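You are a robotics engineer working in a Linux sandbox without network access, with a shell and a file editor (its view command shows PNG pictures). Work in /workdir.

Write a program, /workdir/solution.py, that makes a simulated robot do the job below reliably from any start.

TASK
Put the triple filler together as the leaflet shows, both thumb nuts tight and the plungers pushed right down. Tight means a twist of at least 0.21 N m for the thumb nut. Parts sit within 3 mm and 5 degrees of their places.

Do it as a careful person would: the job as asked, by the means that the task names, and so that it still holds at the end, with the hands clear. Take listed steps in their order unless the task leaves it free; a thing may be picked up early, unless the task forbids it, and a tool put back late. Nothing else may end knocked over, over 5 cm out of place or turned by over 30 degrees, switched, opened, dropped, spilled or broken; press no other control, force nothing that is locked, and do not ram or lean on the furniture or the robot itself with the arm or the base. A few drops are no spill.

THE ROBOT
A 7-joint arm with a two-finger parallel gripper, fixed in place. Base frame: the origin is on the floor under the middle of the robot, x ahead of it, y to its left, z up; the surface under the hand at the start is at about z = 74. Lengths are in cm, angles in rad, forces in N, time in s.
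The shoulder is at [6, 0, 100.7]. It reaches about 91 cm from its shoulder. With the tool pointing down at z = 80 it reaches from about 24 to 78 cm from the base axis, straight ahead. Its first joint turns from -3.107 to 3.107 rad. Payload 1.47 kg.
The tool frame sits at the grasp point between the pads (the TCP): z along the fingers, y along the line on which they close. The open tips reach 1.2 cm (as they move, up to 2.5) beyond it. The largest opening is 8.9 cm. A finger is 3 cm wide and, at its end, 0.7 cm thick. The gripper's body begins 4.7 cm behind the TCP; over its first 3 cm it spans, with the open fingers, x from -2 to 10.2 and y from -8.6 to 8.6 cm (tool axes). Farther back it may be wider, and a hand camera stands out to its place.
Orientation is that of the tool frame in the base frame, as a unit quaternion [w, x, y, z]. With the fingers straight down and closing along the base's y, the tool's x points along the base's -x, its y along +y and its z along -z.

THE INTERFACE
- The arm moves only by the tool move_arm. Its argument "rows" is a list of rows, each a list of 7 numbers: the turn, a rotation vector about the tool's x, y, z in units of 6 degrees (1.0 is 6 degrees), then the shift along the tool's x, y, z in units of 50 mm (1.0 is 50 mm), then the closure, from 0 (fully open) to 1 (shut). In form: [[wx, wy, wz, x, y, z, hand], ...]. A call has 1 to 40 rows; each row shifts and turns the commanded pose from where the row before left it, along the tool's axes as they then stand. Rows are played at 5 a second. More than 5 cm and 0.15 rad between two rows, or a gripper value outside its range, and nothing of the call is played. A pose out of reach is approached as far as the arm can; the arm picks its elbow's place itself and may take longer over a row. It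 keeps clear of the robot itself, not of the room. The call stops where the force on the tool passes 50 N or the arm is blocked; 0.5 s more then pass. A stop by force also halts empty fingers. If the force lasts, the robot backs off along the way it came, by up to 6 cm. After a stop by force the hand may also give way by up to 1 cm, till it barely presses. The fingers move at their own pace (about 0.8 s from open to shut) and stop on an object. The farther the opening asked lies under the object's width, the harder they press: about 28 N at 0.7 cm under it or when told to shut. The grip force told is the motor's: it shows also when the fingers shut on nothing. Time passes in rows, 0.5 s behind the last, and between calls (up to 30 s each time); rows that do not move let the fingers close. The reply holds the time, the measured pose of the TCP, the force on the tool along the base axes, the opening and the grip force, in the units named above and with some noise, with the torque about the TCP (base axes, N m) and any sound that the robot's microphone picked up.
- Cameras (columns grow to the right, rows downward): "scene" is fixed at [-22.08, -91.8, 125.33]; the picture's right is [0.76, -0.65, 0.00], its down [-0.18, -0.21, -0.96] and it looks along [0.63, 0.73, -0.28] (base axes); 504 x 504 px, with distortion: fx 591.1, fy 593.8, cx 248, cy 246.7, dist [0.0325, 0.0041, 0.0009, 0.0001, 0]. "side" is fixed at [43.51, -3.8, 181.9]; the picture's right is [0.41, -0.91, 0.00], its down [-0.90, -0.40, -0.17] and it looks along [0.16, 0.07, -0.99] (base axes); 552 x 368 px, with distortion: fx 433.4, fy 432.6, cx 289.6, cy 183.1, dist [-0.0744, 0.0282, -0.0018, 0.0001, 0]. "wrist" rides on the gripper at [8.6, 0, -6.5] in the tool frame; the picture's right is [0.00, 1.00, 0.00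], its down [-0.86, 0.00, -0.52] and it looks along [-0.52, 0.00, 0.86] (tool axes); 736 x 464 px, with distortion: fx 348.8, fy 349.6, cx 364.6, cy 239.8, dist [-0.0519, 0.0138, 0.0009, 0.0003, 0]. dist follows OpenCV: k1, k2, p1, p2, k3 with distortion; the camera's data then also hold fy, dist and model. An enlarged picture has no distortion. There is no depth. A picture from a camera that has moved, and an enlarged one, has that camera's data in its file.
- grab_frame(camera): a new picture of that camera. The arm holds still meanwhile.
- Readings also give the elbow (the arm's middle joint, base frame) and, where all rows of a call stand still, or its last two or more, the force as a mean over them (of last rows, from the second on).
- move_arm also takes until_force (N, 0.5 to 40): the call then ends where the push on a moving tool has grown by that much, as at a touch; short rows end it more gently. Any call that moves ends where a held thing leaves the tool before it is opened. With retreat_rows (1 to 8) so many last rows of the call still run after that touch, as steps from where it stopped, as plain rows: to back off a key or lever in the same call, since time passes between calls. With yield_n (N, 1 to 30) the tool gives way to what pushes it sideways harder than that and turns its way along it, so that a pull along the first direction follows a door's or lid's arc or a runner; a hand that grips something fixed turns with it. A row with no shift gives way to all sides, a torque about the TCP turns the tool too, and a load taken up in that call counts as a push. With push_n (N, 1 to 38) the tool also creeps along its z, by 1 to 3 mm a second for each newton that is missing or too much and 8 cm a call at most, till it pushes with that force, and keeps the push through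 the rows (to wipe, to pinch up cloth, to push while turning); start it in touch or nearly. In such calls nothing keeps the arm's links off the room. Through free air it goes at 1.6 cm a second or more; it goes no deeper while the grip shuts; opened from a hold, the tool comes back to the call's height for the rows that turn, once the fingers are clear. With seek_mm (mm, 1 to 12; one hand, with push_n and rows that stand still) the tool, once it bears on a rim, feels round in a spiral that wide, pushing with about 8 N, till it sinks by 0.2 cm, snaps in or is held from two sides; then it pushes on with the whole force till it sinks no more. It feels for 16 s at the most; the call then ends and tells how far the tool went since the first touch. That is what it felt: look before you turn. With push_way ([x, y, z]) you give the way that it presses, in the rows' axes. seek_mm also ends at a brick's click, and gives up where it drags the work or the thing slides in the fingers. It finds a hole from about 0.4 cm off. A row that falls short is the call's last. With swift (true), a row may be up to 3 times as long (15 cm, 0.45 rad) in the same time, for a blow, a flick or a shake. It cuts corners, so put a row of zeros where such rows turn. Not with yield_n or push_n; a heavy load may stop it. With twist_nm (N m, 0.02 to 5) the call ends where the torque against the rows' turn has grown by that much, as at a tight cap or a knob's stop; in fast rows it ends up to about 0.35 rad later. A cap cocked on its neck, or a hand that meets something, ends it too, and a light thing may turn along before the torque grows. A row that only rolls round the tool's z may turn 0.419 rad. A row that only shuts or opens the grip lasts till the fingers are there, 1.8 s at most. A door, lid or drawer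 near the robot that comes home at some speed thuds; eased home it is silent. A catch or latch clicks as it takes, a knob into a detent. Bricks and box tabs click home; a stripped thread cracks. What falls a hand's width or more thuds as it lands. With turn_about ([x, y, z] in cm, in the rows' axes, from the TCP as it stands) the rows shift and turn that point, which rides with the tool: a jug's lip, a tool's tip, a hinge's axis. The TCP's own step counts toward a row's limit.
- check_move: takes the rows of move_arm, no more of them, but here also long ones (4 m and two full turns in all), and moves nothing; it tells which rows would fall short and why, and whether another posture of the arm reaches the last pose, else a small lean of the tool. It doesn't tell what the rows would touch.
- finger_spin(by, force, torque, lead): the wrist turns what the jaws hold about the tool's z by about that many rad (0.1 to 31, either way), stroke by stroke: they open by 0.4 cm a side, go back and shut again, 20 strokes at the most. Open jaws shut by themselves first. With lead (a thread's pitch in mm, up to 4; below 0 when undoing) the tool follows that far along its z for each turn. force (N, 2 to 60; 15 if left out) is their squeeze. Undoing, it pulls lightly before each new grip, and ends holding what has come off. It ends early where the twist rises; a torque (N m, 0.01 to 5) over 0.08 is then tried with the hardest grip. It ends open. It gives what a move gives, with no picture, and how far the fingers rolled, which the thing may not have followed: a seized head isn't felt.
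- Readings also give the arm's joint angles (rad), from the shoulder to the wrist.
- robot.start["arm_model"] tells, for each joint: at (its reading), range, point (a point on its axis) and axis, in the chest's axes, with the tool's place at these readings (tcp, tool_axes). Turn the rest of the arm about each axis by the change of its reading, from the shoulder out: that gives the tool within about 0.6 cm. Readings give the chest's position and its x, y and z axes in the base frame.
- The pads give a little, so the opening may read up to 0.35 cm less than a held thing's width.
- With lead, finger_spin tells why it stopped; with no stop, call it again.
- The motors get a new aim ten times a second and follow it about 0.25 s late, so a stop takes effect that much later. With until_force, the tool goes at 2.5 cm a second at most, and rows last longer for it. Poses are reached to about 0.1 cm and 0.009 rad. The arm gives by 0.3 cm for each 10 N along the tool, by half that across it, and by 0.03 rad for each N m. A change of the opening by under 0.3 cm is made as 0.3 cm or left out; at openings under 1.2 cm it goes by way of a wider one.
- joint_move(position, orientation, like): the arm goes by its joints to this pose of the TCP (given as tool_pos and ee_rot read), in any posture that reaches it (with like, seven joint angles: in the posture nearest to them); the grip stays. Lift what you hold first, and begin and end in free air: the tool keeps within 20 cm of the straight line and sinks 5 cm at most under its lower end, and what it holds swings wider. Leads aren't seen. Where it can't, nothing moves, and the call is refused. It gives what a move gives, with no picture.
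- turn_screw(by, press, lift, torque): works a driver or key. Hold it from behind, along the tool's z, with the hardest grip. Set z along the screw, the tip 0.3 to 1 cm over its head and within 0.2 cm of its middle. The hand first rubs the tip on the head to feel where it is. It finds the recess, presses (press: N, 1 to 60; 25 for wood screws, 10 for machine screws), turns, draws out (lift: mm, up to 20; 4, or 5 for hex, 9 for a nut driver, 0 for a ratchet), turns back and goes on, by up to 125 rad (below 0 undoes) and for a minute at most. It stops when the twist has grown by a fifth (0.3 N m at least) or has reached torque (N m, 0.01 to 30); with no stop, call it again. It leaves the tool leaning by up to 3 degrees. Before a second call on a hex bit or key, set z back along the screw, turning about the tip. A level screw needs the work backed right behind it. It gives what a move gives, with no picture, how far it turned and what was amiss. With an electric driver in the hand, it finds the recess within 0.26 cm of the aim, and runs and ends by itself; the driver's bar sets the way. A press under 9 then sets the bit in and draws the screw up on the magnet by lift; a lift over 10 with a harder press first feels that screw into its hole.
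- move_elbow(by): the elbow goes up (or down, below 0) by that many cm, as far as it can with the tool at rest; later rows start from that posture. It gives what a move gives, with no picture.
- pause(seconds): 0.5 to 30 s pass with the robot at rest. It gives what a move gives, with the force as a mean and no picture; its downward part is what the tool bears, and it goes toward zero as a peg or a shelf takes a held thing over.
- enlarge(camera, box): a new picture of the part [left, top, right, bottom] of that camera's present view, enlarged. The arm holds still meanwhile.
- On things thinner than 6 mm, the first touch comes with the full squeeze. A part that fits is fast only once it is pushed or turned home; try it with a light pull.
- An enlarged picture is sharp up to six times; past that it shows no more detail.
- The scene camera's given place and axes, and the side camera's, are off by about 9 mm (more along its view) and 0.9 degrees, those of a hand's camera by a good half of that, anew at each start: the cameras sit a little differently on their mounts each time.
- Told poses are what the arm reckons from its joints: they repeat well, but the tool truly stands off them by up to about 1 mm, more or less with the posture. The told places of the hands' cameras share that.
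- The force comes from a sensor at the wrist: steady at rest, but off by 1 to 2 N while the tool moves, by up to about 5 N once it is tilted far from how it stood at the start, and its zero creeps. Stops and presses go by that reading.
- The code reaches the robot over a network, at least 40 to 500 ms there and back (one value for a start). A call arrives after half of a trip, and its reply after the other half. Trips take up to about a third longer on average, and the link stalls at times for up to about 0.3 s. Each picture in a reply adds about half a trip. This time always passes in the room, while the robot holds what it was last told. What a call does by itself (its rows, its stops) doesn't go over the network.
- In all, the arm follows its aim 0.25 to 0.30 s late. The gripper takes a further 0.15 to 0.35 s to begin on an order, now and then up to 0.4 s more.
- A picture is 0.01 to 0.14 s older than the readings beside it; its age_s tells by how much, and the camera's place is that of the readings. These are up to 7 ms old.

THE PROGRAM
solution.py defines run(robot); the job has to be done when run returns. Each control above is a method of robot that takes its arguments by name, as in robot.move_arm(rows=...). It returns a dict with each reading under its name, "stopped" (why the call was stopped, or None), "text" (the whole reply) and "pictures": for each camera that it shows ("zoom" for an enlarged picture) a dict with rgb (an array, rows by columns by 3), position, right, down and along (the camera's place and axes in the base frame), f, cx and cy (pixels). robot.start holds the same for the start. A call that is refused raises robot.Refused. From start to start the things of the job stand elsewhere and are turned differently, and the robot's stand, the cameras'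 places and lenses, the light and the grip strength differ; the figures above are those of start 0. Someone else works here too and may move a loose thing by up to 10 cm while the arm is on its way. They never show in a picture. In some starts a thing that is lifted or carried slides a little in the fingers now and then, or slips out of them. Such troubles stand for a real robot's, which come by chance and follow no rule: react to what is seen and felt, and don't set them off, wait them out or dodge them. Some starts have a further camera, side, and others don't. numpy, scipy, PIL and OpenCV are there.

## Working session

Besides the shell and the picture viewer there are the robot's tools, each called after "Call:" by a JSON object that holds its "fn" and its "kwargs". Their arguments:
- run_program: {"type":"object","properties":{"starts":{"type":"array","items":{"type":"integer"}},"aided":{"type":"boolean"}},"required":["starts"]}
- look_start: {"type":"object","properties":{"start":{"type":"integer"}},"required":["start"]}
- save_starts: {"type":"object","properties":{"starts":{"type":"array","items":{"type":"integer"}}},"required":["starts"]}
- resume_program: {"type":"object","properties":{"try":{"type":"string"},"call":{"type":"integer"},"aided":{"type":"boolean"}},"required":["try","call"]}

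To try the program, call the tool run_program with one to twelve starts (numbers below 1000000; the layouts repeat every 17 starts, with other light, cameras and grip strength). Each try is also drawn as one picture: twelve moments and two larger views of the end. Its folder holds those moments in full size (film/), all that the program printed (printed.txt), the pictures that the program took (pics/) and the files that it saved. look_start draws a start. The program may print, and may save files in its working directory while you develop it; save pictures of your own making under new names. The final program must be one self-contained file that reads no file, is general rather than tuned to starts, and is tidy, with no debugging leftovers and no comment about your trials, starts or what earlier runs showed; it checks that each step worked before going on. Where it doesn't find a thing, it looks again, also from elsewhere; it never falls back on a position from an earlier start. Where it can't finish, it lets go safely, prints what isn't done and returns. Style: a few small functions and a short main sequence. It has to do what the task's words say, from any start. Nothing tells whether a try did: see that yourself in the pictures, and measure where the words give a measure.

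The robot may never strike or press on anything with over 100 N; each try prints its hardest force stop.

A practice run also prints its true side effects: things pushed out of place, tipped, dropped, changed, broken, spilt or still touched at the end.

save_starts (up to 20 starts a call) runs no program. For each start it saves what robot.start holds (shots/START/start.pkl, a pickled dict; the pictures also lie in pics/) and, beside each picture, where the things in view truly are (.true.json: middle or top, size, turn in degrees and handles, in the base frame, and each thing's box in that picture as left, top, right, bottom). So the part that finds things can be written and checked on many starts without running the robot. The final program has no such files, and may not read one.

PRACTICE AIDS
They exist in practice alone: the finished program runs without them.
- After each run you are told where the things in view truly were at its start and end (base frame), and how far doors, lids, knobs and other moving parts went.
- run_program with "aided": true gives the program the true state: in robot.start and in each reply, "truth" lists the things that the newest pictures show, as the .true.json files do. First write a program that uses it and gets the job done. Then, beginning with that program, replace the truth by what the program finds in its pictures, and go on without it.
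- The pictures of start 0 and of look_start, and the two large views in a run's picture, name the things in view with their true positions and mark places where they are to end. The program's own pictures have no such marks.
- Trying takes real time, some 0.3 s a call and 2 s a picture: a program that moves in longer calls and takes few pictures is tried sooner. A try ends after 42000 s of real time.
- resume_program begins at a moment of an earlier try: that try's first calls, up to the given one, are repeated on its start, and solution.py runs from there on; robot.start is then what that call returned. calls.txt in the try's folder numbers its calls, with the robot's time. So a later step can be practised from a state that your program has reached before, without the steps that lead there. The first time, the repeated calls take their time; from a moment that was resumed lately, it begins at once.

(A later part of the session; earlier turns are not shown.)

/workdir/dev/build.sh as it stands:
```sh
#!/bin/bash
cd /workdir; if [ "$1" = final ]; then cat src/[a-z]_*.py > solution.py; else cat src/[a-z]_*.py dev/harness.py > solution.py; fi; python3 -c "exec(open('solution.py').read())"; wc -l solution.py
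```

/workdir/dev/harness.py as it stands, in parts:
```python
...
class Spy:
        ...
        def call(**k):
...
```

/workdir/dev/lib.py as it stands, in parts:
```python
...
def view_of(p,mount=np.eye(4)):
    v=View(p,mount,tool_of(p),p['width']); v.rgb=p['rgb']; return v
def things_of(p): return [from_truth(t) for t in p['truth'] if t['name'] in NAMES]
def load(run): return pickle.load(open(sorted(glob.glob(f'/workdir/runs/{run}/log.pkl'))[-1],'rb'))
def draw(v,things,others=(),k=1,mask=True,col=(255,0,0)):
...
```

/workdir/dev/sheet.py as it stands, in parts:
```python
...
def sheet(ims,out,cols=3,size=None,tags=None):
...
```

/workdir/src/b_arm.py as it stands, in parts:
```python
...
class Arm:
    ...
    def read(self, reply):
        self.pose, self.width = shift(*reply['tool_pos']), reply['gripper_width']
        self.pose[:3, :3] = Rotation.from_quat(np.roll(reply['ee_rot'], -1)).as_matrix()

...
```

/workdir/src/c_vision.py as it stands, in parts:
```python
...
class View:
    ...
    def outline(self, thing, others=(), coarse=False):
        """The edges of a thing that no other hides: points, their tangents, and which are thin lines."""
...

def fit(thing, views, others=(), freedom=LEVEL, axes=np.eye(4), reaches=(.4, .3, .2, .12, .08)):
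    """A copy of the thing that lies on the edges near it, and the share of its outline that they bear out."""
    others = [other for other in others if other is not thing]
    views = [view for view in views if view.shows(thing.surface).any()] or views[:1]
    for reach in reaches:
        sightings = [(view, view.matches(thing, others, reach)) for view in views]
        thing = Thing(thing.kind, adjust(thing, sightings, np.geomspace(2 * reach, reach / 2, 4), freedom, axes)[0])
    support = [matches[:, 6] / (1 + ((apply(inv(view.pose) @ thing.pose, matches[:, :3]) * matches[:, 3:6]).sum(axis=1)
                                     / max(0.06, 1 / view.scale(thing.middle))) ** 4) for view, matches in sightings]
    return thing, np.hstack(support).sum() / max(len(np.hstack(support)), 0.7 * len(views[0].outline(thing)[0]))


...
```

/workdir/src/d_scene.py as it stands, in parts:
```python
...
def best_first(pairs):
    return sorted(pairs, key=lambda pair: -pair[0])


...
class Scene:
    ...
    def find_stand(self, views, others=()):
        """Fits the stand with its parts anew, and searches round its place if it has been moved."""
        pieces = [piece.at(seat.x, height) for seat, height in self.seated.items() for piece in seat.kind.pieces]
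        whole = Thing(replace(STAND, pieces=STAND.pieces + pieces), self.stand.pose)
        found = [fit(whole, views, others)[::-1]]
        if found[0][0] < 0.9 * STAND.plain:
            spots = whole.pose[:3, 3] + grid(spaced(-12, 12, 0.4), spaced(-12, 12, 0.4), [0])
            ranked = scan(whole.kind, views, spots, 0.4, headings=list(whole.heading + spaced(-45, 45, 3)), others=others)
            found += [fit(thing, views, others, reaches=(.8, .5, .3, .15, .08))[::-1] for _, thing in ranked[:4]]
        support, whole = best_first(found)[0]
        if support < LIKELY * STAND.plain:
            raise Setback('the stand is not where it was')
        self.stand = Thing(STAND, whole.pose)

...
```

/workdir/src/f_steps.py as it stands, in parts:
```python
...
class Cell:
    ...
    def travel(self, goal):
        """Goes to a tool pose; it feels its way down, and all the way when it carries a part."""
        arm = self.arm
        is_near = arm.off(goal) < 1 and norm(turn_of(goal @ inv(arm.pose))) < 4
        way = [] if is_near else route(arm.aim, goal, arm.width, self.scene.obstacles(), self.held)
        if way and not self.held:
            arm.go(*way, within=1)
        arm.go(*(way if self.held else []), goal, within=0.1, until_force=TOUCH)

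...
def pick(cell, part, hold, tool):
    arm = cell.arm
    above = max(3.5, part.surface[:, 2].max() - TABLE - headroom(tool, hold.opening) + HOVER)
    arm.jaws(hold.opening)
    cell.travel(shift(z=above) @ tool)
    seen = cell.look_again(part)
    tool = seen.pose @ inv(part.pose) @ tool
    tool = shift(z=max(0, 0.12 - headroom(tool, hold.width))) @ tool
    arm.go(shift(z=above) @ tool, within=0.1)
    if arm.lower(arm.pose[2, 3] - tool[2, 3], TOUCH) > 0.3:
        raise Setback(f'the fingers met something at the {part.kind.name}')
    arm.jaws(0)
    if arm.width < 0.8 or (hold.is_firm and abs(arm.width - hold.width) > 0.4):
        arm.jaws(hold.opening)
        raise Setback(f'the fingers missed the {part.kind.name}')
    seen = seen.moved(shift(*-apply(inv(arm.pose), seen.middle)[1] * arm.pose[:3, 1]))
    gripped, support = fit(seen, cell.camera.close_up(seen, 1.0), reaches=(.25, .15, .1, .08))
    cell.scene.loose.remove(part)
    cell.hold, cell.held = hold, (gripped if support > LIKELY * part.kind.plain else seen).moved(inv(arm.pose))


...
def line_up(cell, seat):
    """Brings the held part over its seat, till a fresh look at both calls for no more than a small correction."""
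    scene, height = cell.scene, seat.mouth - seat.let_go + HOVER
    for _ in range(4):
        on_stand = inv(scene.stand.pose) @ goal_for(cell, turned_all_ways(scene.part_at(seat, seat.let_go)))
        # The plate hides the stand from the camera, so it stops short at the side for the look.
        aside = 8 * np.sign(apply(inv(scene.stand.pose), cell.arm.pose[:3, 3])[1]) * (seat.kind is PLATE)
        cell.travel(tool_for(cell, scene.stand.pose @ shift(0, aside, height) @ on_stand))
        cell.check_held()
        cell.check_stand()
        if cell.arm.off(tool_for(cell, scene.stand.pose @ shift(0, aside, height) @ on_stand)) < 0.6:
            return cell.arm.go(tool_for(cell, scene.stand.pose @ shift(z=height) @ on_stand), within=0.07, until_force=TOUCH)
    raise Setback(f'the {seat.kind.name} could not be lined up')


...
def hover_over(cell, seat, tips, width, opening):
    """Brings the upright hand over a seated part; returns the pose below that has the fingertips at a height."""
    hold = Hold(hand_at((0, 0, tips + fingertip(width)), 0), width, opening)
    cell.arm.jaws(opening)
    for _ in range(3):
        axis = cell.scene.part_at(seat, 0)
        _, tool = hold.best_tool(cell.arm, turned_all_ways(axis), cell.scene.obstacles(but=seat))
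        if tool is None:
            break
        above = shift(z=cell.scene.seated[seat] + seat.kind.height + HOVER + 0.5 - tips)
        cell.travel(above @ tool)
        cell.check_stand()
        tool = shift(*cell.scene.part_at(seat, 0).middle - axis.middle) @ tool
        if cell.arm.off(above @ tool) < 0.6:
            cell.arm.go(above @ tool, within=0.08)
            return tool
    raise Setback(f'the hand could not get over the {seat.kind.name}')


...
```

View /workdir/runs/012_start0/film.png

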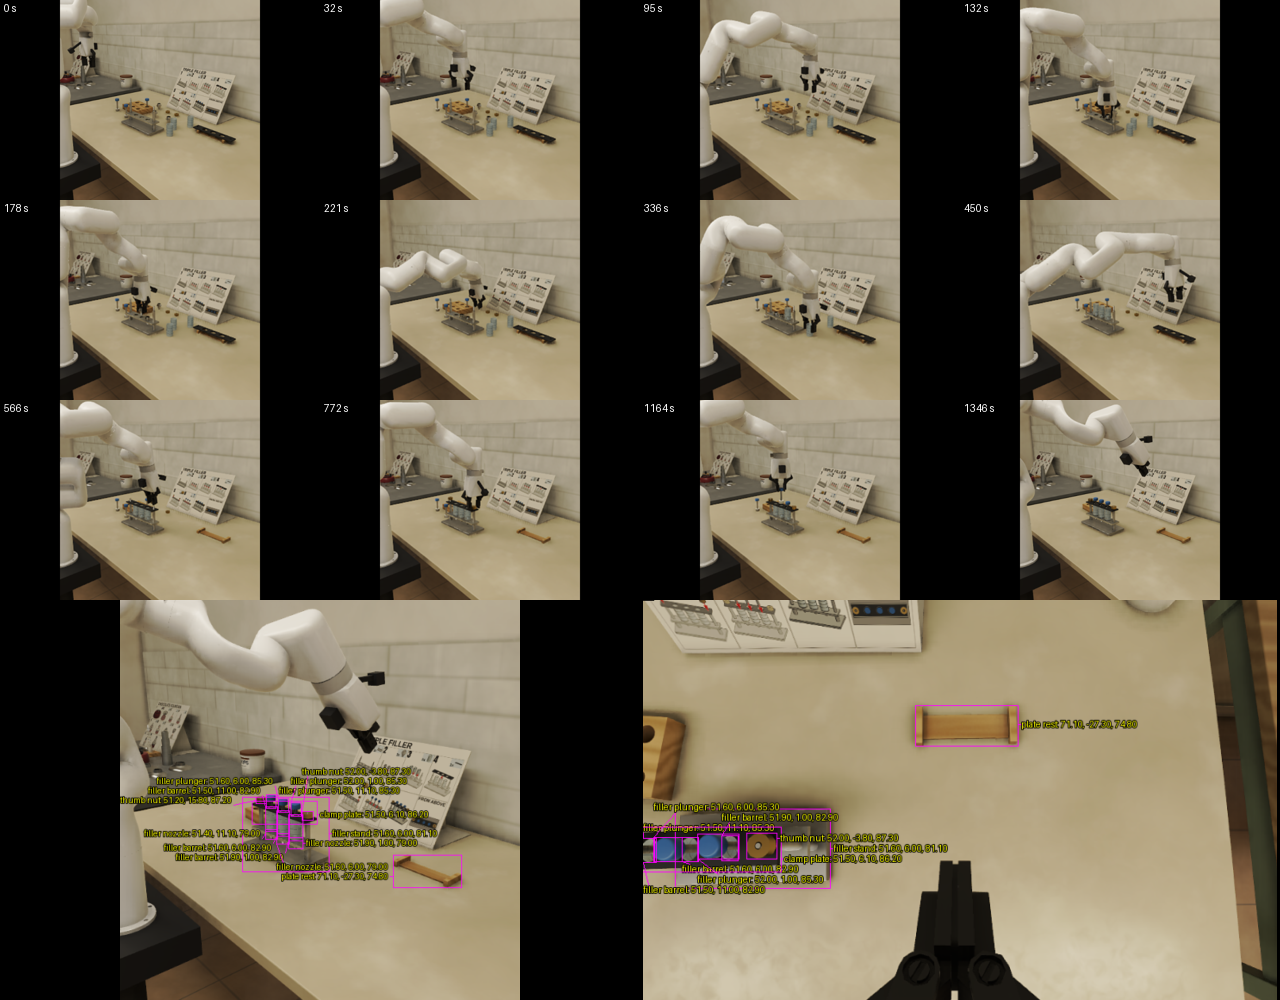

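```bash
cd /workdir && grep -n 'finger_spin\|screw' runs/012_start0/log.txt | cut -c1-420; tail -75 runs/012_start0/log.txt | grep -v 'enlarge\|pause' | cut -c1-260; echo; grep '^#' runs/012_start1/log.txt | cut -c1-600 | head -40
```

```text
294:# >>> screw  seat(mb nut -9.85) 30
304:243 finger_spin {'by': 15.5, 'force': 15, 'torque': 0.33, 'lead': 1.25} t716.0 p[52.11, -3.75, 89.34] F[0.0, 0.4, -0.2] T[-0.06, 0.02, -0.01] w4.15 g0.0 mean force: [0.03, 0.38, -0.16] | fingers rolled: 15.499 | strokes: 7
306:245 finger_spin {'by': 14.5, 'force': 15, 'torque': 0.33, 'lead': 1.25} t771.5 p[52.11, -3.73, 89.28] F[0.0, 0.3, -0.1] T[-0.05, 0.01, -0.01] w4.15 g0.1 mean force: [0.04, 0.27, -0.18] | fingers rolled: 14.504 | strokes: 6
308:# screw  seat(mb nut -9.85) 30 -> 30.00 False 
309:# >>> screw  seat(mb nut 9.85) 70
320:256 finger_spin {'by': 15.5, 'force': 15, 'torque': 0.33, 'lead': 1.25} t854.8 p[51.23, 15.83, 89.41] F[0.0, 0.3, -0.1] T[-0.06, 0.02, -0.02] w4.12 g0.1 mean force: [0.12, 0.33, -0.1] | fingers rolled: 15.499 | strokes: 7
322:258 finger_spin {'by': 15.5, 'force': 15, 'torque': 0.33, 'lead': 1.25} t919.7 p[51.23, 15.86, 89.18] F[0.1, 0.6, -0.1] T[-0.1, 0.03, -0.01] w4.08 g0.1 mean force: [0.12, 0.44, -0.12] | fingers rolled: 15.499 | strokes: 7
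324:260 finger_spin {'by': 15.5, 'force': 15, 'torque': 0.33, 'lead': 1.25} t970.3 p[51.18, 15.87, 89.46] F[-0.1, 0.7, -0.1] T[-0.1, 0.01, -0.02] w3.92 g0.2 mean force: [-0.15, 0.61, -0.15] | fingers rolled: 9.687 | strokes: 6 | stopped: the twist at the wrist rose to the torque asked for
326:# screw  seat(mb nut 9.85) 70 -> 40.69 True 
327:# >>> screw  seat(mb nut -9.85) 70
338:271 finger_spin {'by': 15.5, 'force': 15, 'torque': 0.33, 'lead': 1.25} t1019.0 p[52.07, -3.76, 89.6] F[0.0, 0.4, -0.1] T[-0.07, 0.02, -0.01] w4.2 g0.0 mean force: [0.12, 0.48, -0.07] | fingers rolled: 3.56 | strokes: 4 | stopped: it turns too hard, or the strokes slip, at about 0.25 N m
340:# screw  seat(mb nut -9.85) 70 -> 3.56 True 
341:# >>> screw  seat(mb nut 9.85) 70
351:281 finger_spin {'by': 15.5, 'force': 15, 'torque': 0.33, 'lead': 1.25} t1050.3 p[51.29, 15.85, 89.6] F[0.2, 0.6, 0.1] T[-0.1, 0.04, -0.01] w4.25 g0.1 mean force: [0.21, 0.57, -0.04] | fingers rolled: 0.175 | strokes: 2 | stopped: the twist at the wrist rose to the torque asked for
353:# screw  seat(mb nut 9.85) 70 -> 0.17 True 
356 move_arm {'rows': 9, 'until_force': 6.0} t1235.9 p[55.56, 37.66, 83.04] F[0.4, 0.5, -0.2] T[-0.07, 0.07, -0.02] w4.12 g0.1 
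357 move_arm {'rows': 1} t1237.6 p[55.56, 37.65, 83.06] F[0.3, 0.4, 0.1] T[-0.08, 0.05, -0.02] w2.6 g28.3 mean force: [0.26, 0.48, -0.09]
# >>> insert  seat(lunger 5)
360 move_arm {'rows': 37, 'until_force': 6.0} t1259.2 p[51.47, 11.14, 96.8] F[0.0, 0.4, -0.9] T[-0.06, 0.03, -0.02] w2.6 g27.9 
# as_held lunger[51.49, 11.11, 91.92] l0.1 h-135.2 [51.5, 11.1, 96.8, 0.0, -0.0, 48.8]  -> 1.23 lunger[51.44, 11.05, 91.91] l1.7 h54.1 fits 1.04 1.23 1.23 1.21 1.23
# find_stand    ->  stand[51.65, 6.02, 81.05] l0.0 h92.4 fits 1.09
365 move_arm {'rows': 1, 'until_force': 6.0} t1265.3 p[51.48, 10.96, 96.77] F[0.1, 0.6, -0.8] T[-0.09, 0.03, -0.02] w2.6 g28.3 
366 move_arm {'rows': 1} t1266.6 p[51.39, 11.05, 96.73] F[0.2, 0.5, -0.8] T[-0.08, 0.04, -0.02] w2.6 g27.7 
367 move_arm {'rows': 1} t1268.0 p[51.39, 11.04, 96.73] F[0.2, 0.6, -0.8] T[-0.09, 0.04, -0.02] w2.6 g27.4 
368 move_arm {'rows': 1} t1269.3 p[51.33, 10.95, 96.81] F[0.2, 0.8, -0.8] T[-0.11, 0.05, -0.02] w2.6 g27.8 
369 move_arm {'rows': 17, 'until_force': 5} t1273.7 p[51.44, 10.97, 90.16] F[-0.6, -0.4, 3.2] T[-0.23, 0.12, -0.02] w2.6 g28.0 
370 move_arm {'rows': 1} t1275.4 p[51.42, 10.99, 89.98] F[0.2, 0.6, -0.2] T[-0.09, 0.05, -0.02] w4.12 g0.0 mean force: [-0.12, 0.34, 1.03]
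371 move_arm {'rows': 7} t1277.8 p[51.39, 10.98, 94.01] F[0.1, 0.4, -0.4] T[-0.06, 0.04, -0.02] w4.12 g0.1 
# check_seat  seat(lunger 5)  ->  7.1 foot 7.00 off 0.07 lean 0.5 fits 0.89
374 move_arm {'rows': 1} t1282.2 p[51.39, 10.99, 93.99] F[0.1, 0.4, -0.3] T[-0.07, 0.04, -0.02] w0.0 g15.0 mean force: [0.2, 0.42, -0.38]
375 move_arm {'rows': 11} t1285.5 p[51.9, 1.0, 94.98] F[0.3, 0.7, -0.3] T[-0.1, 0.06, -0.02] w0.0 g14.9 
376 move_arm {'rows': 1, 'until_force': 6.0} t1287.2 p[51.88, 1.07, 93.61] F[0.2, 0.7, -0.2] T[-0.11, 0.05, -0.01] w0.0 g15.3 
# find_stand    ->  stand[51.63, 6.05, 81.05] l0.0 h92.4 fits 1.09 1.02
379 move_arm {'rows': 1} t1291.0 p[51.87, 1.07, 93.63] F[0.2, 0.7, -0.1] T[-0.11, 0.06, -0.01] w0.0 g14.7 
380 move_arm {'rows': 9, 'until_force': 12} t1293.6 p[51.94, 1.07, 91.98] F[0.0, 0.6, 0.5] T[-0.09, 0.05, -0.01] w0.0 g15.3 stopped in row 8: the force on the tool changed by as much as was asked; the commanded pose now lies on the row's line, as far along as 
381 move_arm {'rows': 4} t1295.5 p[51.78, 1.04, 93.99] F[0.1, 0.8, -0.3] T[-0.12, 0.04, -0.02] w0.0 g14.5 
382 move_arm {'rows': 1} t1296.9 p[51.79, 1.05, 93.98] F[0.1, 0.9, -0.4] T[-0.13, 0.03, -0.02] w0.0 g14.4 mean force: [0.09, 0.81, -0.39]
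383 move_arm {'rows': 5} t1299.0 p[51.61, 6.08, 95.0] F[0.1, 0.5, -0.4] T[-0.07, 0.03, -0.02] w0.0 g15.1 
384 move_arm {'rows': 1, 'until_force': 6.0} t1300.6 p[51.62, 6.08, 93.61] F[0.0, 0.8, -0.3] T[-0.12, 0.03, -0.02] w0.0 g15.4 
# find_stand    ->  stand[51.61, 6.04, 81.05] l0.0 h92.5 fits 1.09 1.02 1.01
387 move_arm {'rows': 1} t1304.4 p[51.61, 6.07, 93.63] F[0.2, 0.8, -0.3] T[-0.12, 0.05, -0.02] w0.0 g14.4 
388 move_arm {'rows': 9, 'until_force': 12} t1307.1 p[51.66, 6.02, 91.96] F[0.2, 0.4, 0.4] T[-0.1, 0.01, -0.02] w0.0 g15.4 stopped in row 8: the force on the tool changed by as much as was asked; the commanded pose now lies on the row's line, as far along as t
389 move_arm {'rows': 4} t1309.0 p[51.62, 6.06, 93.98] F[0.2, 0.7, -0.5] T[-0.1, 0.06, -0.02] w0.0 g15.2 
390 move_arm {'rows': 1} t1310.3 p[51.62, 6.07, 93.95] F[0.2, 0.7, -0.6] T[-0.09, 0.06, -0.03] w0.0 g15.4 mean force: [0.21, 0.68, -0.55]
391 move_arm {'rows': 5} t1312.4 p[51.4, 11.07, 95.02] F[-0.1, 0.6, -0.4] T[-0.1, 0.02, -0.02] w0.0 g15.1 
392 move_arm {'rows': 1, 'until_force': 6.0} t1314.0 p[51.31, 11.06, 93.61] F[0.2, 0.7, -0.2] T[-0.11, 0.05, -0.02] w0.0 g14.5 
# find_stand    ->  stand[51.62, 6.03, 81.05] l0.0 h92.4 fits 1.09 1.02 1.01 0.98
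395 move_arm {'rows': 1} t1317.7 p[51.4, 10.97, 93.63] F[0.1, 0.6, -0.2] T[-0.1, 0.04, -0.01] w0.0 g14.8 
396 move_arm {'rows': 9, 'until_force': 12} t1320.5 p[51.49, 11.07, 91.96] F[0.3, 0.7, 0.1] T[-0.11, 0.04, -0.02] w0.0 g14.8 stopped in row 9: the force on the tool changed by as much as was asked; the commanded pose now lies on the row's line, as far along as
397 move_arm {'rows': 4} t1322.3 p[51.38, 10.99, 93.96] F[0.2, 0.7, -0.5] T[-0.1, 0.06, -0.02] w0.0 g15.4 
398 move_arm {'rows': 5} t1324.4 p[51.39, 10.97, 101.0] F[0.3, 0.7, -0.6] T[-0.11, 0.07, -0.02] w0.0 g14.8 
399 joint_move {} t1326.9 p[49.21, 26.09, 109.71] F[0.9, -1.7, -0.3] T[0.21, 0.09, 0.15] w0.0 g15.3 
405 joint_move {} t1333.9 p[53.15, 0.06, 109.7] F[0.5, -1.6, -0.2] T[0.2, 0.06, 0.14] w0.0 g14.9 
411 joint_move {} t1341.2 p[49.21, -26.0, 109.68] F[0.8, -1.5, -0.4] T[0.19, 0.08, 0.14] w0.0 g14.8 
# find_stand   ->  stand[51.58, 6.06, 81.05] l0.0 h92.4 fits 1.02 1.01 0.98 1.02
# check_seat  seat(lunger 5)  ->  7.1 foot 7.13 off 0.11 lean 0.1 fits 1.04
# check_seat  seat(lunger 0)  ->  7.1 foot 7.07 off 0.09 lean 0.3 fits 1.20
# check_seat  seat(lunger -5)  ->  7.1 foot 7.09 off 0.20 lean 0.3 fits 1.27
# check_seat  seat(mb nut 9.85)  ->  12.5 foot 12.47 off 0.10 lean 0.1 fits 1.23
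# check_seat  seat(mb nut -9.85)  ->  12.5 foot 12.58 off 0.05 lean 0.2 fits 1.17
# take_stock   ->  rest 71,-27,0.0 l0 q1.23; rack 66,30,0.0 l0 q1.15; flet 93,1,0.1 l29 q0.95 LACKS 

# find_stand   ->  stand[54.3, 5.73, 81.05] l0.0 h77.4 fits 1.14 1.18 1.13 1.14 1.13
# check_seat  seat(nozzle 5)  ->  None foot 3.28 off 0.03 lean 0.1 fits 0.06
# check_seat  seat(nozzle 0)  ->  None foot 3.67 off 0.17 lean 0.1 fits 0.15
# check_seat  seat(nozzle -5)  ->  None foot 2.98 off 0.05 lean 0.2 fits 0.21
# take_stock   ->  rack 66,32,0.0 l0 q1.01; flet 89,9,0.1 l29 q1.03; late 71,-19,1.6 l0 q0.91; nger 51,27,0.0 l0 q1.17; nger 70,26,0.5 l0 q1.06; nger 51,39,0.0 l0 q0.96; rrel 57,-29,0.0 l0 q0.89; rrel 56,-21,0.0 l0 q0.88; rrel 76,-3,0.0 l0 q0.77; zzle 65,49,0.0 l0 q0.79;  nut 67,-4,0.0 l0 q1.09;  nut 66,8,0.0 l0 q1.08; rest 71,-19,0.0 l0 q1.00; zzle 79,35,0.0 l0 q0.74; zzle 79,44,0.0 l0 q0.73 LACKS 
# >>> pick  nozzle[78.54, 34.68, 76.05] l0.0 h0.0 hold(c0.8 l30) [78.4, 34.6, 78.6, 10.3, -28.2, -5.6]
# look_again  nozzle[78.54, 34.68, 76.05] l0.0 h0.0 -> nozzle[78.61, 34.62, 76.05] l0.0 h0.0 fits 1.31 1.31 1.31 1.31
# >>> insert  seat(nozzle -5)
# as_held nozzle[53.19, 0.82, 82.84] l0.2 h161.6 [53.3, 1.0, 85.4, -28.8, -9.0, -74.0]  -> 1.14 nozzle[53.19, 0.82, 82.84] l0.2 h161.6 fits 1.14 1.20 1.17 1.20 1.19
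# !!! find_stand the stand is not where it was stand[54.3, 5.73, 81.05] l0.0 h77.4 fits 0.54 0.54 0.54 0.54 0.54
# !!! insert the stand is not where it was 
# >>> set_down  
# find_stand   ->  stand[54.29, 5.72, 81.05] l0.0 h77.4 fits 0.54 0.54 0.54 0.54 1.13
# check_seat  seat(nozzle 5)  ->  None foot 3.25 off 0.06 lean 0.0 fits 0.06
# check_seat  seat(nozzle 0)  ->  None foot 3.03 off 0.18 lean 0.1 fits 0.14
# check_seat  seat(nozzle -5)  ->  None foot 3.72 off 0.07 lean 0.1 fits 0.24
# take_stock   ->  nger 70,26,0.5 l0 q1.11;  nut 66,8,0.0 l0 q1.11;  nut 67,-4,0.0 l0 q1.10; rack 66,32,0.0 l0 q1.07; flet 89,9,0.1 l29 q1.04; nger 51,27,0.0 l0 q1.03; nger 51,39,0.0 l0 q1.00; late 71,-19,1.6 l0 q0.97; rrel 56,-21,0.0 l0 q0.90; rrel 57,-29,0.0 l0 q0.90; zzle 65,49,0.0 l0 q0.79; rrel 76,-3,0.0 l0 q0.78; zzle 47,-33,0.0 l0 q0.76; rest 71,-19,0.0 l0 q1.00; zzle 79,44,0.0 l0 q0.73 LACKS 
# >>> pick  nozzle[47.28, -32.89, 76.05] l0.2 h50.0 hold(c0.8 l0) [48.0, -33.3, 78.4, -0.1, 0.1, 12.4]
# look_again  nozzle[47.28, -32.89, 76.05] l0.2 h50.0 -> nozzle[47.23, -32.84, 76.05] l0.2 h51.4 fits 1.31 1.28 1.31 1.28
# >>> insert  seat(nozzle -5)
# as_held nozzle[53.22, 0.8, 82.91] l0.3 h-171.5 [53.8, 1.4, 85.3, 0.0, -0.1, 30.6]  -> 1.26 nozzle[53.22, 0.8, 82.91] l0.3 h-171.5 fits 1.26 1.27 1.26 1.27 1.27
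# find_stand    ->  stand[54.31, 5.75, 81.05] l0.0 h77.3 fits 1.35
# check_seat  seat(nozzle -5)  ->  3.0 foot 3.07 off 0.02 lean 0.2 fits 1.22
# >>> pick  nozzle[65.22, 48.57, 76.05] l0.0 h0.0 hold(c0.8 l20) [65.4, 48.7, 78.6, 11.1, -16.6, -5.5]
# look_again  nozzle[65.22, 48.57, 76.05] l0.0 h0.0 -> nozzle[65.31, 48.54, 76.05] l0.0 h0.0 fits 1.25 1.25 1.24 1.25
# >>> insert  seat(nozzle 0)
# as_held nozzle[54.29, 5.76, 82.75] l0.2 h-67.5 [54.5, 6.0, 85.3, 5.9, -19.1, 10.3]  -> 1.32 nozzle[54.29, 5.76, 82.75] l0.2 h-67.5 fits 1.32 1.29 1.29 1.29 1.29
# find_stand    ->  stand[54.31, 5.71, 81.05] l0.0 h77.3 fits 1.08
# check_seat  seat(nozzle 0)  ->  3.0 foot 3.04 off 0.05 lean 0.1 fits 1.25
# >>> pick  nozzle[79.28, 43.6, 76.05] l0.0 h0.0 hold(c0.8 l40) [78.9, 43.4, 78.6, 21.1, -34.0, 1.1]
# !!! look_again the nozzle is not where it was fits 1.25 0.04 0.04
# !!! pick the nozzle is not where it was 
# find_stand   ->  stand[54.31, 5.71, 81.05] l0.0 h77.4 fits 1.08 1.06
# check_seat  seat(barrel 0)  ->  None foot 5.95 off 0.04 lean 0.2 fits 0.41
# check_seat  seat(barrel -5)  ->  None foot 5.90 off 0.06 lean 1.2 fits 0.46
# check_seat  seat(nozzle 5)  ->  None foot 3.29 off 0.01 lean 0.1 fits 0.06
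# check_seat  seat(nozzle 0)  ->  3.0 foot 3.02 off 0.03 lean 0.3 fits 0.89
# check_seat  seat(nozzle -5)  ->  3.0 foot 3.02 off 0.09 lean 0.5 fits 0.93
# take_stock   ->   nut 67,-4,0.0 l0 q1.09; rack 66,32,0.0 l0 q1.09;  nut 66,8,0.0 l0 q1.09; nger 70,26,0.5 l0 q1.07; nger 51,27,0.0 l0 q1.05; nger 51,39,0.0 l0 q1.01; flet 89,9,0.1 l29 q0.95; late 71,-19,1.6 l0 q0.93; rrel 57,-29,0.0 l0 q0.90; rrel 56,-21,0.0 l0 q0.87; rrel 76,-3,0.0 l0 q0.78; rest 71,-19,0.0 l0 q1.00; zzle 80,52,0.4 l62 q0.73 LACKS 
# find_stand   ->  stand[54.29, 5.75, 81.05] l0.0 h77.4 fits 0.95
```

```bash
cd /workdir && cat dev/show.sh dev/sheet.py dev/lib.py; grep -n 'pic\|!!!' runs/012_start1/log.txt | cut -c1-60,230-400 | sed -n 17,26p
```

```text
#!/bin/bash
# show.sh run from to
grep -v '^[0-9]* enlarge' $1/log.txt | sed -e "s/'//g" -e 's/move_arm //' -e 's/, /,/g' -e 's/mean force: \[[^]]*\]//' | sed -n "$2,$3p" | cut -c1-${4:-330}
import pickle,cv2,numpy as np,sys
def sheet(ims,out,cols=3,size=None,tags=None):
    H=max(i.shape[0] for i in ims); W=max(i.shape[1] for i in ims)
    L=[]
    for k,r in enumerate(ims):
        im=np.zeros((H,W,3),np.uint8); im[:r.shape[0],:r.shape[1]]=r[:,:,::-1]
        if size: im=cv2.resize(im,None,fx=size,fy=size,interpolation=cv2.INTER_AREA)
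        if tags: cv2.putText(im,str(tags[k]),(5,20),0,0.6,(0,0,255),2)
        L.append(im)
    L+=[L[0]*0]*((-len(L))%cols)
    cv2.imwrite(out,np.vstack([np.hstack(L[i:i+cols]) for i in range(0,len(L),cols)]))
if __name__=='__main__':
    z=pickle.load(open(sys.argv[1],'rb'))
    idx=list(range(len(z)))
    idx=eval('idx['+sys.argv[2]+']') if ':' in sys.argv[2] else eval('['+sys.argv[2]+']')
    sheet([z[i]['rgb'] for i in idx],sys.argv[5] if len(sys.argv)>5 else 'pics/z.png',int(sys.argv[3]),float(sys.argv[4]),[f"{i} {z[i].get('tag','')}" for i in idx])
import pickle,json,time,types,sys,glob
sys.path.insert(0,'/workdir/dev')
from sheet import sheet
import os
exec(''.join(open(f).read() for f in sorted(glob.glob('/workdir/src/[a-z]_*.py'))))
exec(open('/workdir/dev/harness.py').read().split('_LOG=[]')[0])
np.set_printoptions(precision=2,suppress=True,linewidth=200)
def tool_of(p):
    T=np.eye(4); T[:3,3],T[:3,:3]=p['tool']; return T
def view_of(p,mount=np.eye(4)):
    v=View(p,mount,tool_of(p),p['width']); v.rgb=p['rgb']; return v
def things_of(p): return [from_truth(t) for t in p['truth'] if t['name'] in NAMES]
def load(run): return pickle.load(open(sorted(glob.glob(f'/workdir/runs/{run}/log.pkl'))[-1],'rb'))
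def draw(v,things,others=(),k=1,mask=True,col=(255,0,0)):
    im=cv2.resize(v.rgb,None,fx=k,fy=k,interpolation=cv2.INTER_CUBIC)
    if mask:
        cs,_=cv2.findContours(cv2.resize(v.free,None,fx=k,fy=k),cv2.RETR_LIST,cv2.CHAIN_APPROX_NONE); cv2.drawContours(im,cs,-1,(0,160,0),1)
    for t in things:
        P,_,th=v.outline(t,others)
        for q,h in zip(v.project(P),th):
            if abs(q).max()<5000: cv2.circle(im,tuple(np.int32(((q+.5)*k-.5)*16)),16,(255,0,255) if h else col,-1,cv2.LINE_AA,4)
    return im
36:36 enlarge {'camera': 'wrist', 'box': [0.0, 222.72, 382.7
37:37 enlarge {'camera': 'wrist', 'box': [353.28, 222.72, 73
43:# >>> pick  nozzle[78.54, 34.68, 76.05] l0.0 h0.0 hold(c0
48:42 enlarge {'camera': 'wrist', 'box': [264.43, 229.83, 45
54:47 enlarge {'camera': 'wrist', 'box': [256.76, 245.18, 45
59:51 enlarge {'camera': 'wrist', 'box': [260.9, 244.91, 458
62:53 enlarge {'camera': 'wrist', 'box': [0, 0, 736, 464]} p
63:# !!! find_stand the stand is not where it was stand[54.3
64:# !!! insert the stand is not where it was 
74:62 enlarge {'camera': 'wrist', 'box': [0.0, 0.0, 382.72, 
```

```bash
cd /workdir && export OMP_NUM_THREADS=1 OPENBLAS_NUM_THREADS=1 && cat > dev/v.py <<'E'
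# v.py run call,call.. : draw truth outlines over the pictures
from lib import *
z=load(sys.argv[1]); ns=eval('['+sys.argv[2]+']')
ims=[];tags=[]
for p in z:
    if p['n'] in ns:
        v=view_of(p,p['mount']); th=things_of(p) if p.get('truth') and len(sys.argv)<6 else []
        ims.append(draw(v,th,th)); tags.append(p['n'])
sheet(ims,'pics/z.png',int(sys.argv[3]) if len(sys.argv)>3 else 1,float(sys.argv[4]) if len(sys.argv)>4 else None,tags)
E
python3 dev/v.py 012_start1 53
```

```text
(no output)
```

View /workdir/pics/z.png

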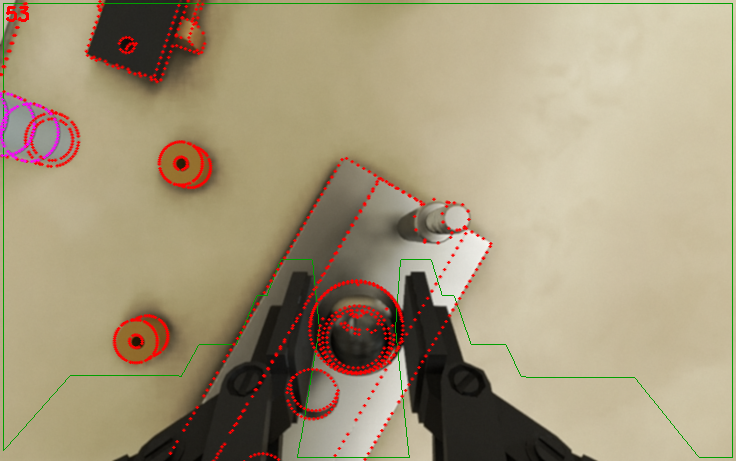

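```bash
cd /workdir && python3 - <<'E'
p='src/c_vision.py'; s=open(p).read()
s=s.replace("reaches=(.4, .3, .2, .12, .08)):","reaches=(.4, .3, .2, .12, .08), in_sight=0.7):")
s=s.replace("0.7 * len(views[0].outline(thing)[0]))","in_sight * len(views[0].outline(thing)[0]))")
open(p,'w').write(s)
p='src/d_scene.py'; s=open(p).read()
s=s.replace("""        support, whole = best_first(found)[0]
""","""        whole, support = fit(best_first(found)[0][1], views, others, reaches=(.08,), in_sight=0.35)
""")
open(p,'w').write(s)
p='src/f_steps.py'; s=open(p).read()
s=s.replace("within=0.07","within=0.12").replace("within=0.08","within=0.12").replace("within=0.1,","within=0.12,").replace("within=0.1)","within=0.12)")
open(p,'w').write(s)
E
dev/build.sh
```

```text
1491 solution.py
```

Call:
{"fn": "run_program", "kwargs": {"starts": [2,3,4,5,6,7], "aided": true}}

```text
start 2: the program ran to its end; ended at 1654 s after 539 calls; force stops 0; side effects: tf plunger1 is still touched; picture: runs/013_start2/film.png
truly, at the start (base frame, cm): filler stand middle [64.5, 3.8, 81.1], turned -90.0 degrees; filler nozzle middle [81.5, 39.2, 76.0], turned 4.0 degrees; filler barrel middle [76.9, -8.0, 77.0], turned 138.0 degrees; filler plunger middle [61.1, 44.4, 78.2], turned 119.0 degrees; filler nozzle middle [49.3, 5.4, 76.0], turned 29.0 degrees; filler barrel middle [54.3, -1.5, 77.0], turned -38.0 degrees; filler plunger middle [58.3, 30.7, 78.8], turned -88.0 degrees; filler nozzle middle [48.5, 13.0, 76.0], turned -130.0 degrees; filler barrel middle [44.3, -16.0, 77.0], turned 46.0 degrees; filler plunger middle [58.5, 24.7, 78.8], turned -88.0 degrees; clamp plate middle [69.6, -23.6, 75.9], turned -97.0 degrees; thumb nut middle [72.8, 18.9, 74.7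], turned -95.0 degrees; thumb nut middle [74.0, 6.3, 74.7], turned 163.0 degrees; filler rack middle [54.8, 30.6, 75.7], turned -88.0 degrees
truly, at the end (base frame, cm): filler stand middle [64.4, 3.8, 81.1], turned -90.0 degrees; filler nozzle middle [64.5, 8.8, 79.0], turned 15.0 degrees; filler barrel middle [64.5, 3.9, 82.9], turned -141.0 degrees; filler plunger middle [61.1, 44.4, 78.2], turned 119.0 degrees; filler nozzle middle [64.4, -1.1, 79.0], turned -10.0 degrees; filler barrel middle [64.4, -1.1, 82.9], turned -85.0 degrees; filler plunger middle [62.0, -6.9, 92.1], turned 84.0 degrees; filler nozzle middle [64.5, 3.9, 79.0], turned -94.0 degrees; filler barrel middle [64.5, 8.9, 82.9], turned 121.0 degrees; filler plunger middle [64.5, -1.1, 85.3], turned 102.0 degrees; clamp plate middle [64.4, 3.9, 86.2], turned 90.0 degrees; thumb nut middle [64.4, 13.6, 87.2], turned 52.0 degrees; thumb nut middle [64.5, -6.0, 87.3], turned -13.0 degrees; plate rest middle [69.6, -23.6, 74.8], turned -97.0 degrees; leaflet middle [94.6, 2.9, 87.3], turned -89.0 degrees; filler rack middle [54.8, 30.6, 75.7], turned -88.0 degrees
Setback: the nozzle is not where it was
Setback: the plunger was not seen in its seat
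Setback: the plunger was not seen in its seat
Setback: the plunger is not where it was
Setback: the plunger would not go in
Setback: the hand touched something on its way
Setback: the hand touched something on its way
Setback: the hand touched something on its way
Setback: the hand touched something on its way
Setback: the hand touched something on its way
Setback: the hand touched something on its way
Setback: the hand touched something on its way
Not finished: 10 tries failed
cpu 379 s, 154 pics, 704 lines

start 3: the simulator could not run this start; take another

start 4: the program ran to its end; ended at 1245 s after 402 calls; force stops 0; side effects: none; picture: runs/013_start4/film.png
truly, at the start (base frame, cm): filler stand middle [54.6, 8.9, 81.1], turned 4.0 degrees; filler nozzle middle [77.9, 30.0, 76.0], turned -86.0 degrees; filler barrel middle [45.3, -6.1, 77.0], turned 89.0 degrees; filler plunger middle [49.2, 31.3, 78.2], turned -77.0 degrees; filler nozzle middle [73.3, 8.8, 76.0], turned 74.0 degrees; filler barrel middle [52.9, -9.7, 77.0], turned -42.0 degrees; filler plunger middle [46.7, 20.7, 78.2], turned 33.0 degrees; filler nozzle middle [71.5, 16.4, 76.0], turned 154.0 degrees; filler barrel middle [61.1, -5.7, 77.0], turned 126.0 degrees; filler plunger middle [70.0, 26.0, 78.8], turned -90.0 degrees; clamp plate middle [71.9, -25.3, 75.9], turned -91.0 degrees; thumb nut middle [74.2, 3.1, 74.7], turned -106.0 degrees; thumb nut middle [68.7, -3.1, 74.7], turned -17.0 degrees
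truly, at the end (base frame, cm): filler stand middle [54.6, 8.9, 81.1], turned 4.0 degrees; filler nozzle middle [59.5, 9.3, 79.0], turned -121.0 degrees; filler barrel middle [54.6, 8.9, 82.9], turned 105.0 degrees; filler plunger middle [59.6, 9.3, 85.3], turned -102.0 degrees; filler nozzle middle [54.6, 8.9, 79.0], turned 77.0 degrees; filler barrel middle [59.6, 9.3, 82.9], turned -26.0 degrees; filler plunger middle [49.7, 8.6, 85.3], turned 14.0 degrees; filler nozzle middle [49.6, 8.5, 79.0], turned 130.0 degrees; filler barrel middle [49.6, 8.6, 82.9], turned 135.0 degrees; filler plunger middle [54.7, 8.9, 85.3], turned -107.0 degrees; clamp plate middle [54.6, 9.0, 86.2], turned 4.0 degrees; thumb nut middle [64.3, 9.6, 87.2], turned 93.0 degrees; thumb nut middle [44.8, 8.1, 87.3], turned 44.0 degrees; plate rest middle [71.9, -25.3, 74.8], turned -91.0 degrees
The filler is assembled.
cpu 189 s, 103 pics, 507 lines

start 5: the program ran to its end; ended at 1309 s after 427 calls; force stops 0; side effects: none; picture: runs/013_start5/film.png
truly, at the start (base frame, cm): filler stand middle [52.4, -7.6, 81.1], turned 104.0 degrees; filler nozzle middle [75.5, 10.7, 76.0], turned 25.0 degrees; filler barrel middle [79.2, -25.4, 77.0], turned -177.0 degrees; filler plunger middle [70.3, 26.5, 78.2], turned 82.0 degrees; filler nozzle middle [81.9, 25.1, 76.0], turned -155.0 degrees; filler barrel middle [52.1, -40.9, 77.0], turned -64.0 degrees; filler plunger middle [58.6, 24.0, 78.8], turned -102.0 degrees; filler nozzle middle [64.3, -1.1, 76.0], turned -174.0 degrees; filler barrel middle [53.3, -26.0, 77.0], turned 152.0 degrees; filler plunger middle [59.9, 10.0, 78.2], turned 64.0 degrees; clamp plate middle [65.9, -28.2, 75.9], turned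 -87.0 degrees; thumb nut middle [79.6, -10.3, 74.7], turned -90.0 degrees; thumb nut middle [76.0, -15.1, 74.7], turned 71.0 degrees; filler rack middle [55.1, 24.7, 75.7], turned -102.0 degrees
truly, at the end (base frame, cm): filler stand middle [52.4, -7.5, 81.1], turned 104.0 degrees; filler nozzle middle [52.5, -7.5, 79.0], turned -8.0 degrees; filler barrel middle [52.5, -7.4, 82.9], turned 144.0 degrees; filler plunger middle [51.2, -2.6, 85.3], turned 14.0 degrees; filler nozzle middle [51.2, -2.7, 79.0], turned -93.0 degrees; filler barrel middle [51.1, -2.6, 82.9], turned -68.0 degrees; filler plunger middle [52.5, -7.5, 85.3], turned -172.0 degrees; filler nozzle middle [53.6, -12.4, 79.0], turned 161.0 degrees; filler barrel middle [53.6, -12.3, 82.9], turned 157.0 degrees; filler plunger middle [53.6, -12.3, 85.3], turned 67.0 degrees; clamp plate middle [52.3, -7.5, 86.2], turned -76.0 degrees; thumb nut middle [50.1, 2.0, 87.2], turned 74.0 degrees; thumb nut middle [54.8, -17.1, 87.2], turned 86.0 degrees; filler rack middle [55.1, 24.7, 75.7], turned -102.0 degrees
The filler is assembled.
cpu 200 s, 104 pics, 535 lines

start 6: the program ran to its end; ended at 1534 s after 498 calls; force stops 0; side effects: none; picture: runs/013_start6/film.png
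truly, at the start (base frame, cm): filler stand middle [63.8, -0.2, 81.1], turned -88.0 degrees; filler nozzle middle [52.2, 35.4, 76.0], turned -97.0 degrees; filler barrel middle [51.2, -7.5, 77.0], turned 148.0 degrees; filler plunger middle [59.3, 40.8, 78.2], turned -119.0 degrees; filler nozzle middle [81.8, 25.8, 76.0], turned -116.0 degrees; filler barrel middle [51.4, -27.0, 77.0], turned 39.0 degrees; filler plunger middle [67.8, 29.6, 78.8], turned -108.0 degrees; filler nozzle middle [50.6, 18.3, 76.0], turned -72.0 degrees; filler barrel middle [73.9, -10.8, 77.0], turned 139.0 degrees; filler plunger middle [58.9, 16.2, 78.2], turned 106.0 degrees; clamp plate middle [68.5, -28.1, 75.9], turned -79.0 degrees; thumb nut middle [76.4, 8.3, 74.7], turned 31.0 degrees; thumb nut middle [74.8, 2.3, 74.7], turned 136.0 degrees
truly, at the end (base frame, cm): filler stand middle [63.8, -0.2, 81.1], turned -88.0 degrees; filler nozzle middle [63.6, 4.7, 79.0], turned -115.0 degrees; filler barrel middle [64.0, -5.3, 82.9], turned 90.0 degrees; filler plunger middle [63.7, 4.8, 85.3], turned -97.0 degrees; filler nozzle middle [63.8, -0.3, 79.0], turned -153.0 degrees; filler barrel middle [63.6, 4.7, 82.9], turned 137.0 degrees; filler plunger middle [63.9, -0.2, 85.3], turned 166.0 degrees; filler nozzle middle [64.0, -5.2, 79.0], turned -133.0 degrees; filler barrel middle [63.9, -0.3, 82.9], turned 94.0 degrees; filler plunger middle [64.0, -5.3, 85.3], turned 59.0 degrees; clamp plate middle [63.7, -0.3, 86.2], turned -88.0 degrees; thumb nut middle [64.1, -10.0, 87.2], turned 98.0 degrees; thumb nut middle [63.4, 9.6, 87.2], turned -65.0 degrees; plate rest middle [68.5, -28.1, 74.8], turned -79.0 degrees
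Setback: the thumb nut is not where it was
The filler is assembled.
cpu 234 s, 121 pics, 627 lines

start 7: the program ran to its end; ended at 2339 s after 853 calls; force stops 0; side effects: none; picture: runs/013_start7/film.png
truly, at the start (base frame, cm): filler stand middle [51.2, -5.3, 81.1], turned 12.0 degrees; filler nozzle middle [78.0, 11.7, 76.0], turned -69.0 degrees; filler barrel middle [55.2, -22.6, 77.0], turned 73.0 degrees; filler plunger middle [51.0, 36.2, 78.2], turned 27.0 degrees; filler nozzle middle [77.8, 2.4, 76.0], turned -151.0 degrees; filler barrel middle [79.0, -14.0, 77.0], turned -156.0 degrees; filler plunger middle [52.1, 20.3, 78.2], turned 78.0 degrees; filler nozzle middle [49.0, 7.8, 76.0], turned 42.0 degrees; filler barrel middle [48.7, -29.9, 77.0], turned 168.0 degrees; filler plunger middle [60.1, 14.3, 78.2], turned -105.0 degrees; clamp plate middle [66.7, -27.2, 75.9], turned -107.0 degrees; thumb nut middle [68.5, 1.5, 74.7], turned 169.0 degrees; thumb nut middle [74.8, -5.5, 74.7], turned 159.0 degrees; filler rack middle [66.5, 27.0, 75.7], turned -90.0 degrees
truly, at the end (base frame, cm): filler stand middle [51.2, -5.3, 81.1], turned 12.0 degrees; filler nozzle middle [56.1, -4.2, 79.0], turned -40.0 degrees; filler barrel middle [46.4, -6.4, 82.9], turned 77.0 degrees; filler plunger middle [56.2, -4.2, 85.3], turned -10.0 degrees; filler nozzle middle [51.3, -5.2, 79.0], turned -149.0 degrees; filler barrel middle [56.1, -4.2, 82.9], turned -148.0 degrees; filler plunger middle [51.3, -5.3, 85.3], turned 50.0 degrees; filler nozzle middle [46.4, -6.4, 79.0], turned 131.0 degrees; filler barrel middle [51.3, -5.2, 82.9], turned -152.0 degrees; filler plunger middle [46.4, -6.3, 85.3], turned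 -128.0 degrees; clamp plate middle [51.1, -5.2, 86.2], turned 12.0 degrees; thumb nut middle [60.8, -3.2, 87.2], turned -66.0 degrees; thumb nut middle [41.6, -7.4, 87.2], turned 173.0 degrees; filler rack middle [66.5, 27.0, 75.7], turned -90.0 degrees
Setback: the nozzle is not where it was
Setback: stopped in row 3: the held thing left the tool; the commanded pose is now the measured one
Setback: stopped in row 10: the held thing left the tool; the commanded pose is now the measured one
Setback: stopped in row 7: the held thing left the tool; the commanded pose is now the measured one
Setback: the fingers missed the clamp plate
Setback: the fingers missed the clamp plate
Setback: the fingers missed the clamp plate
Setback: no nozzle was found that the hand can take
Setback: no nozzle was found that the hand can take
Setback: no nozzle was found that the hand can take
Setback: the thumb nut was not seen in its seat
Setback: no thumb nut was found that the hand can take
Setback: no thumb nut was found that the hand can take
Setback: the thumb nut is not where it was
Setback: the plunger would not go in
The filler is assembled.
cpu 531 s, 312 pics, 1104 lines
```

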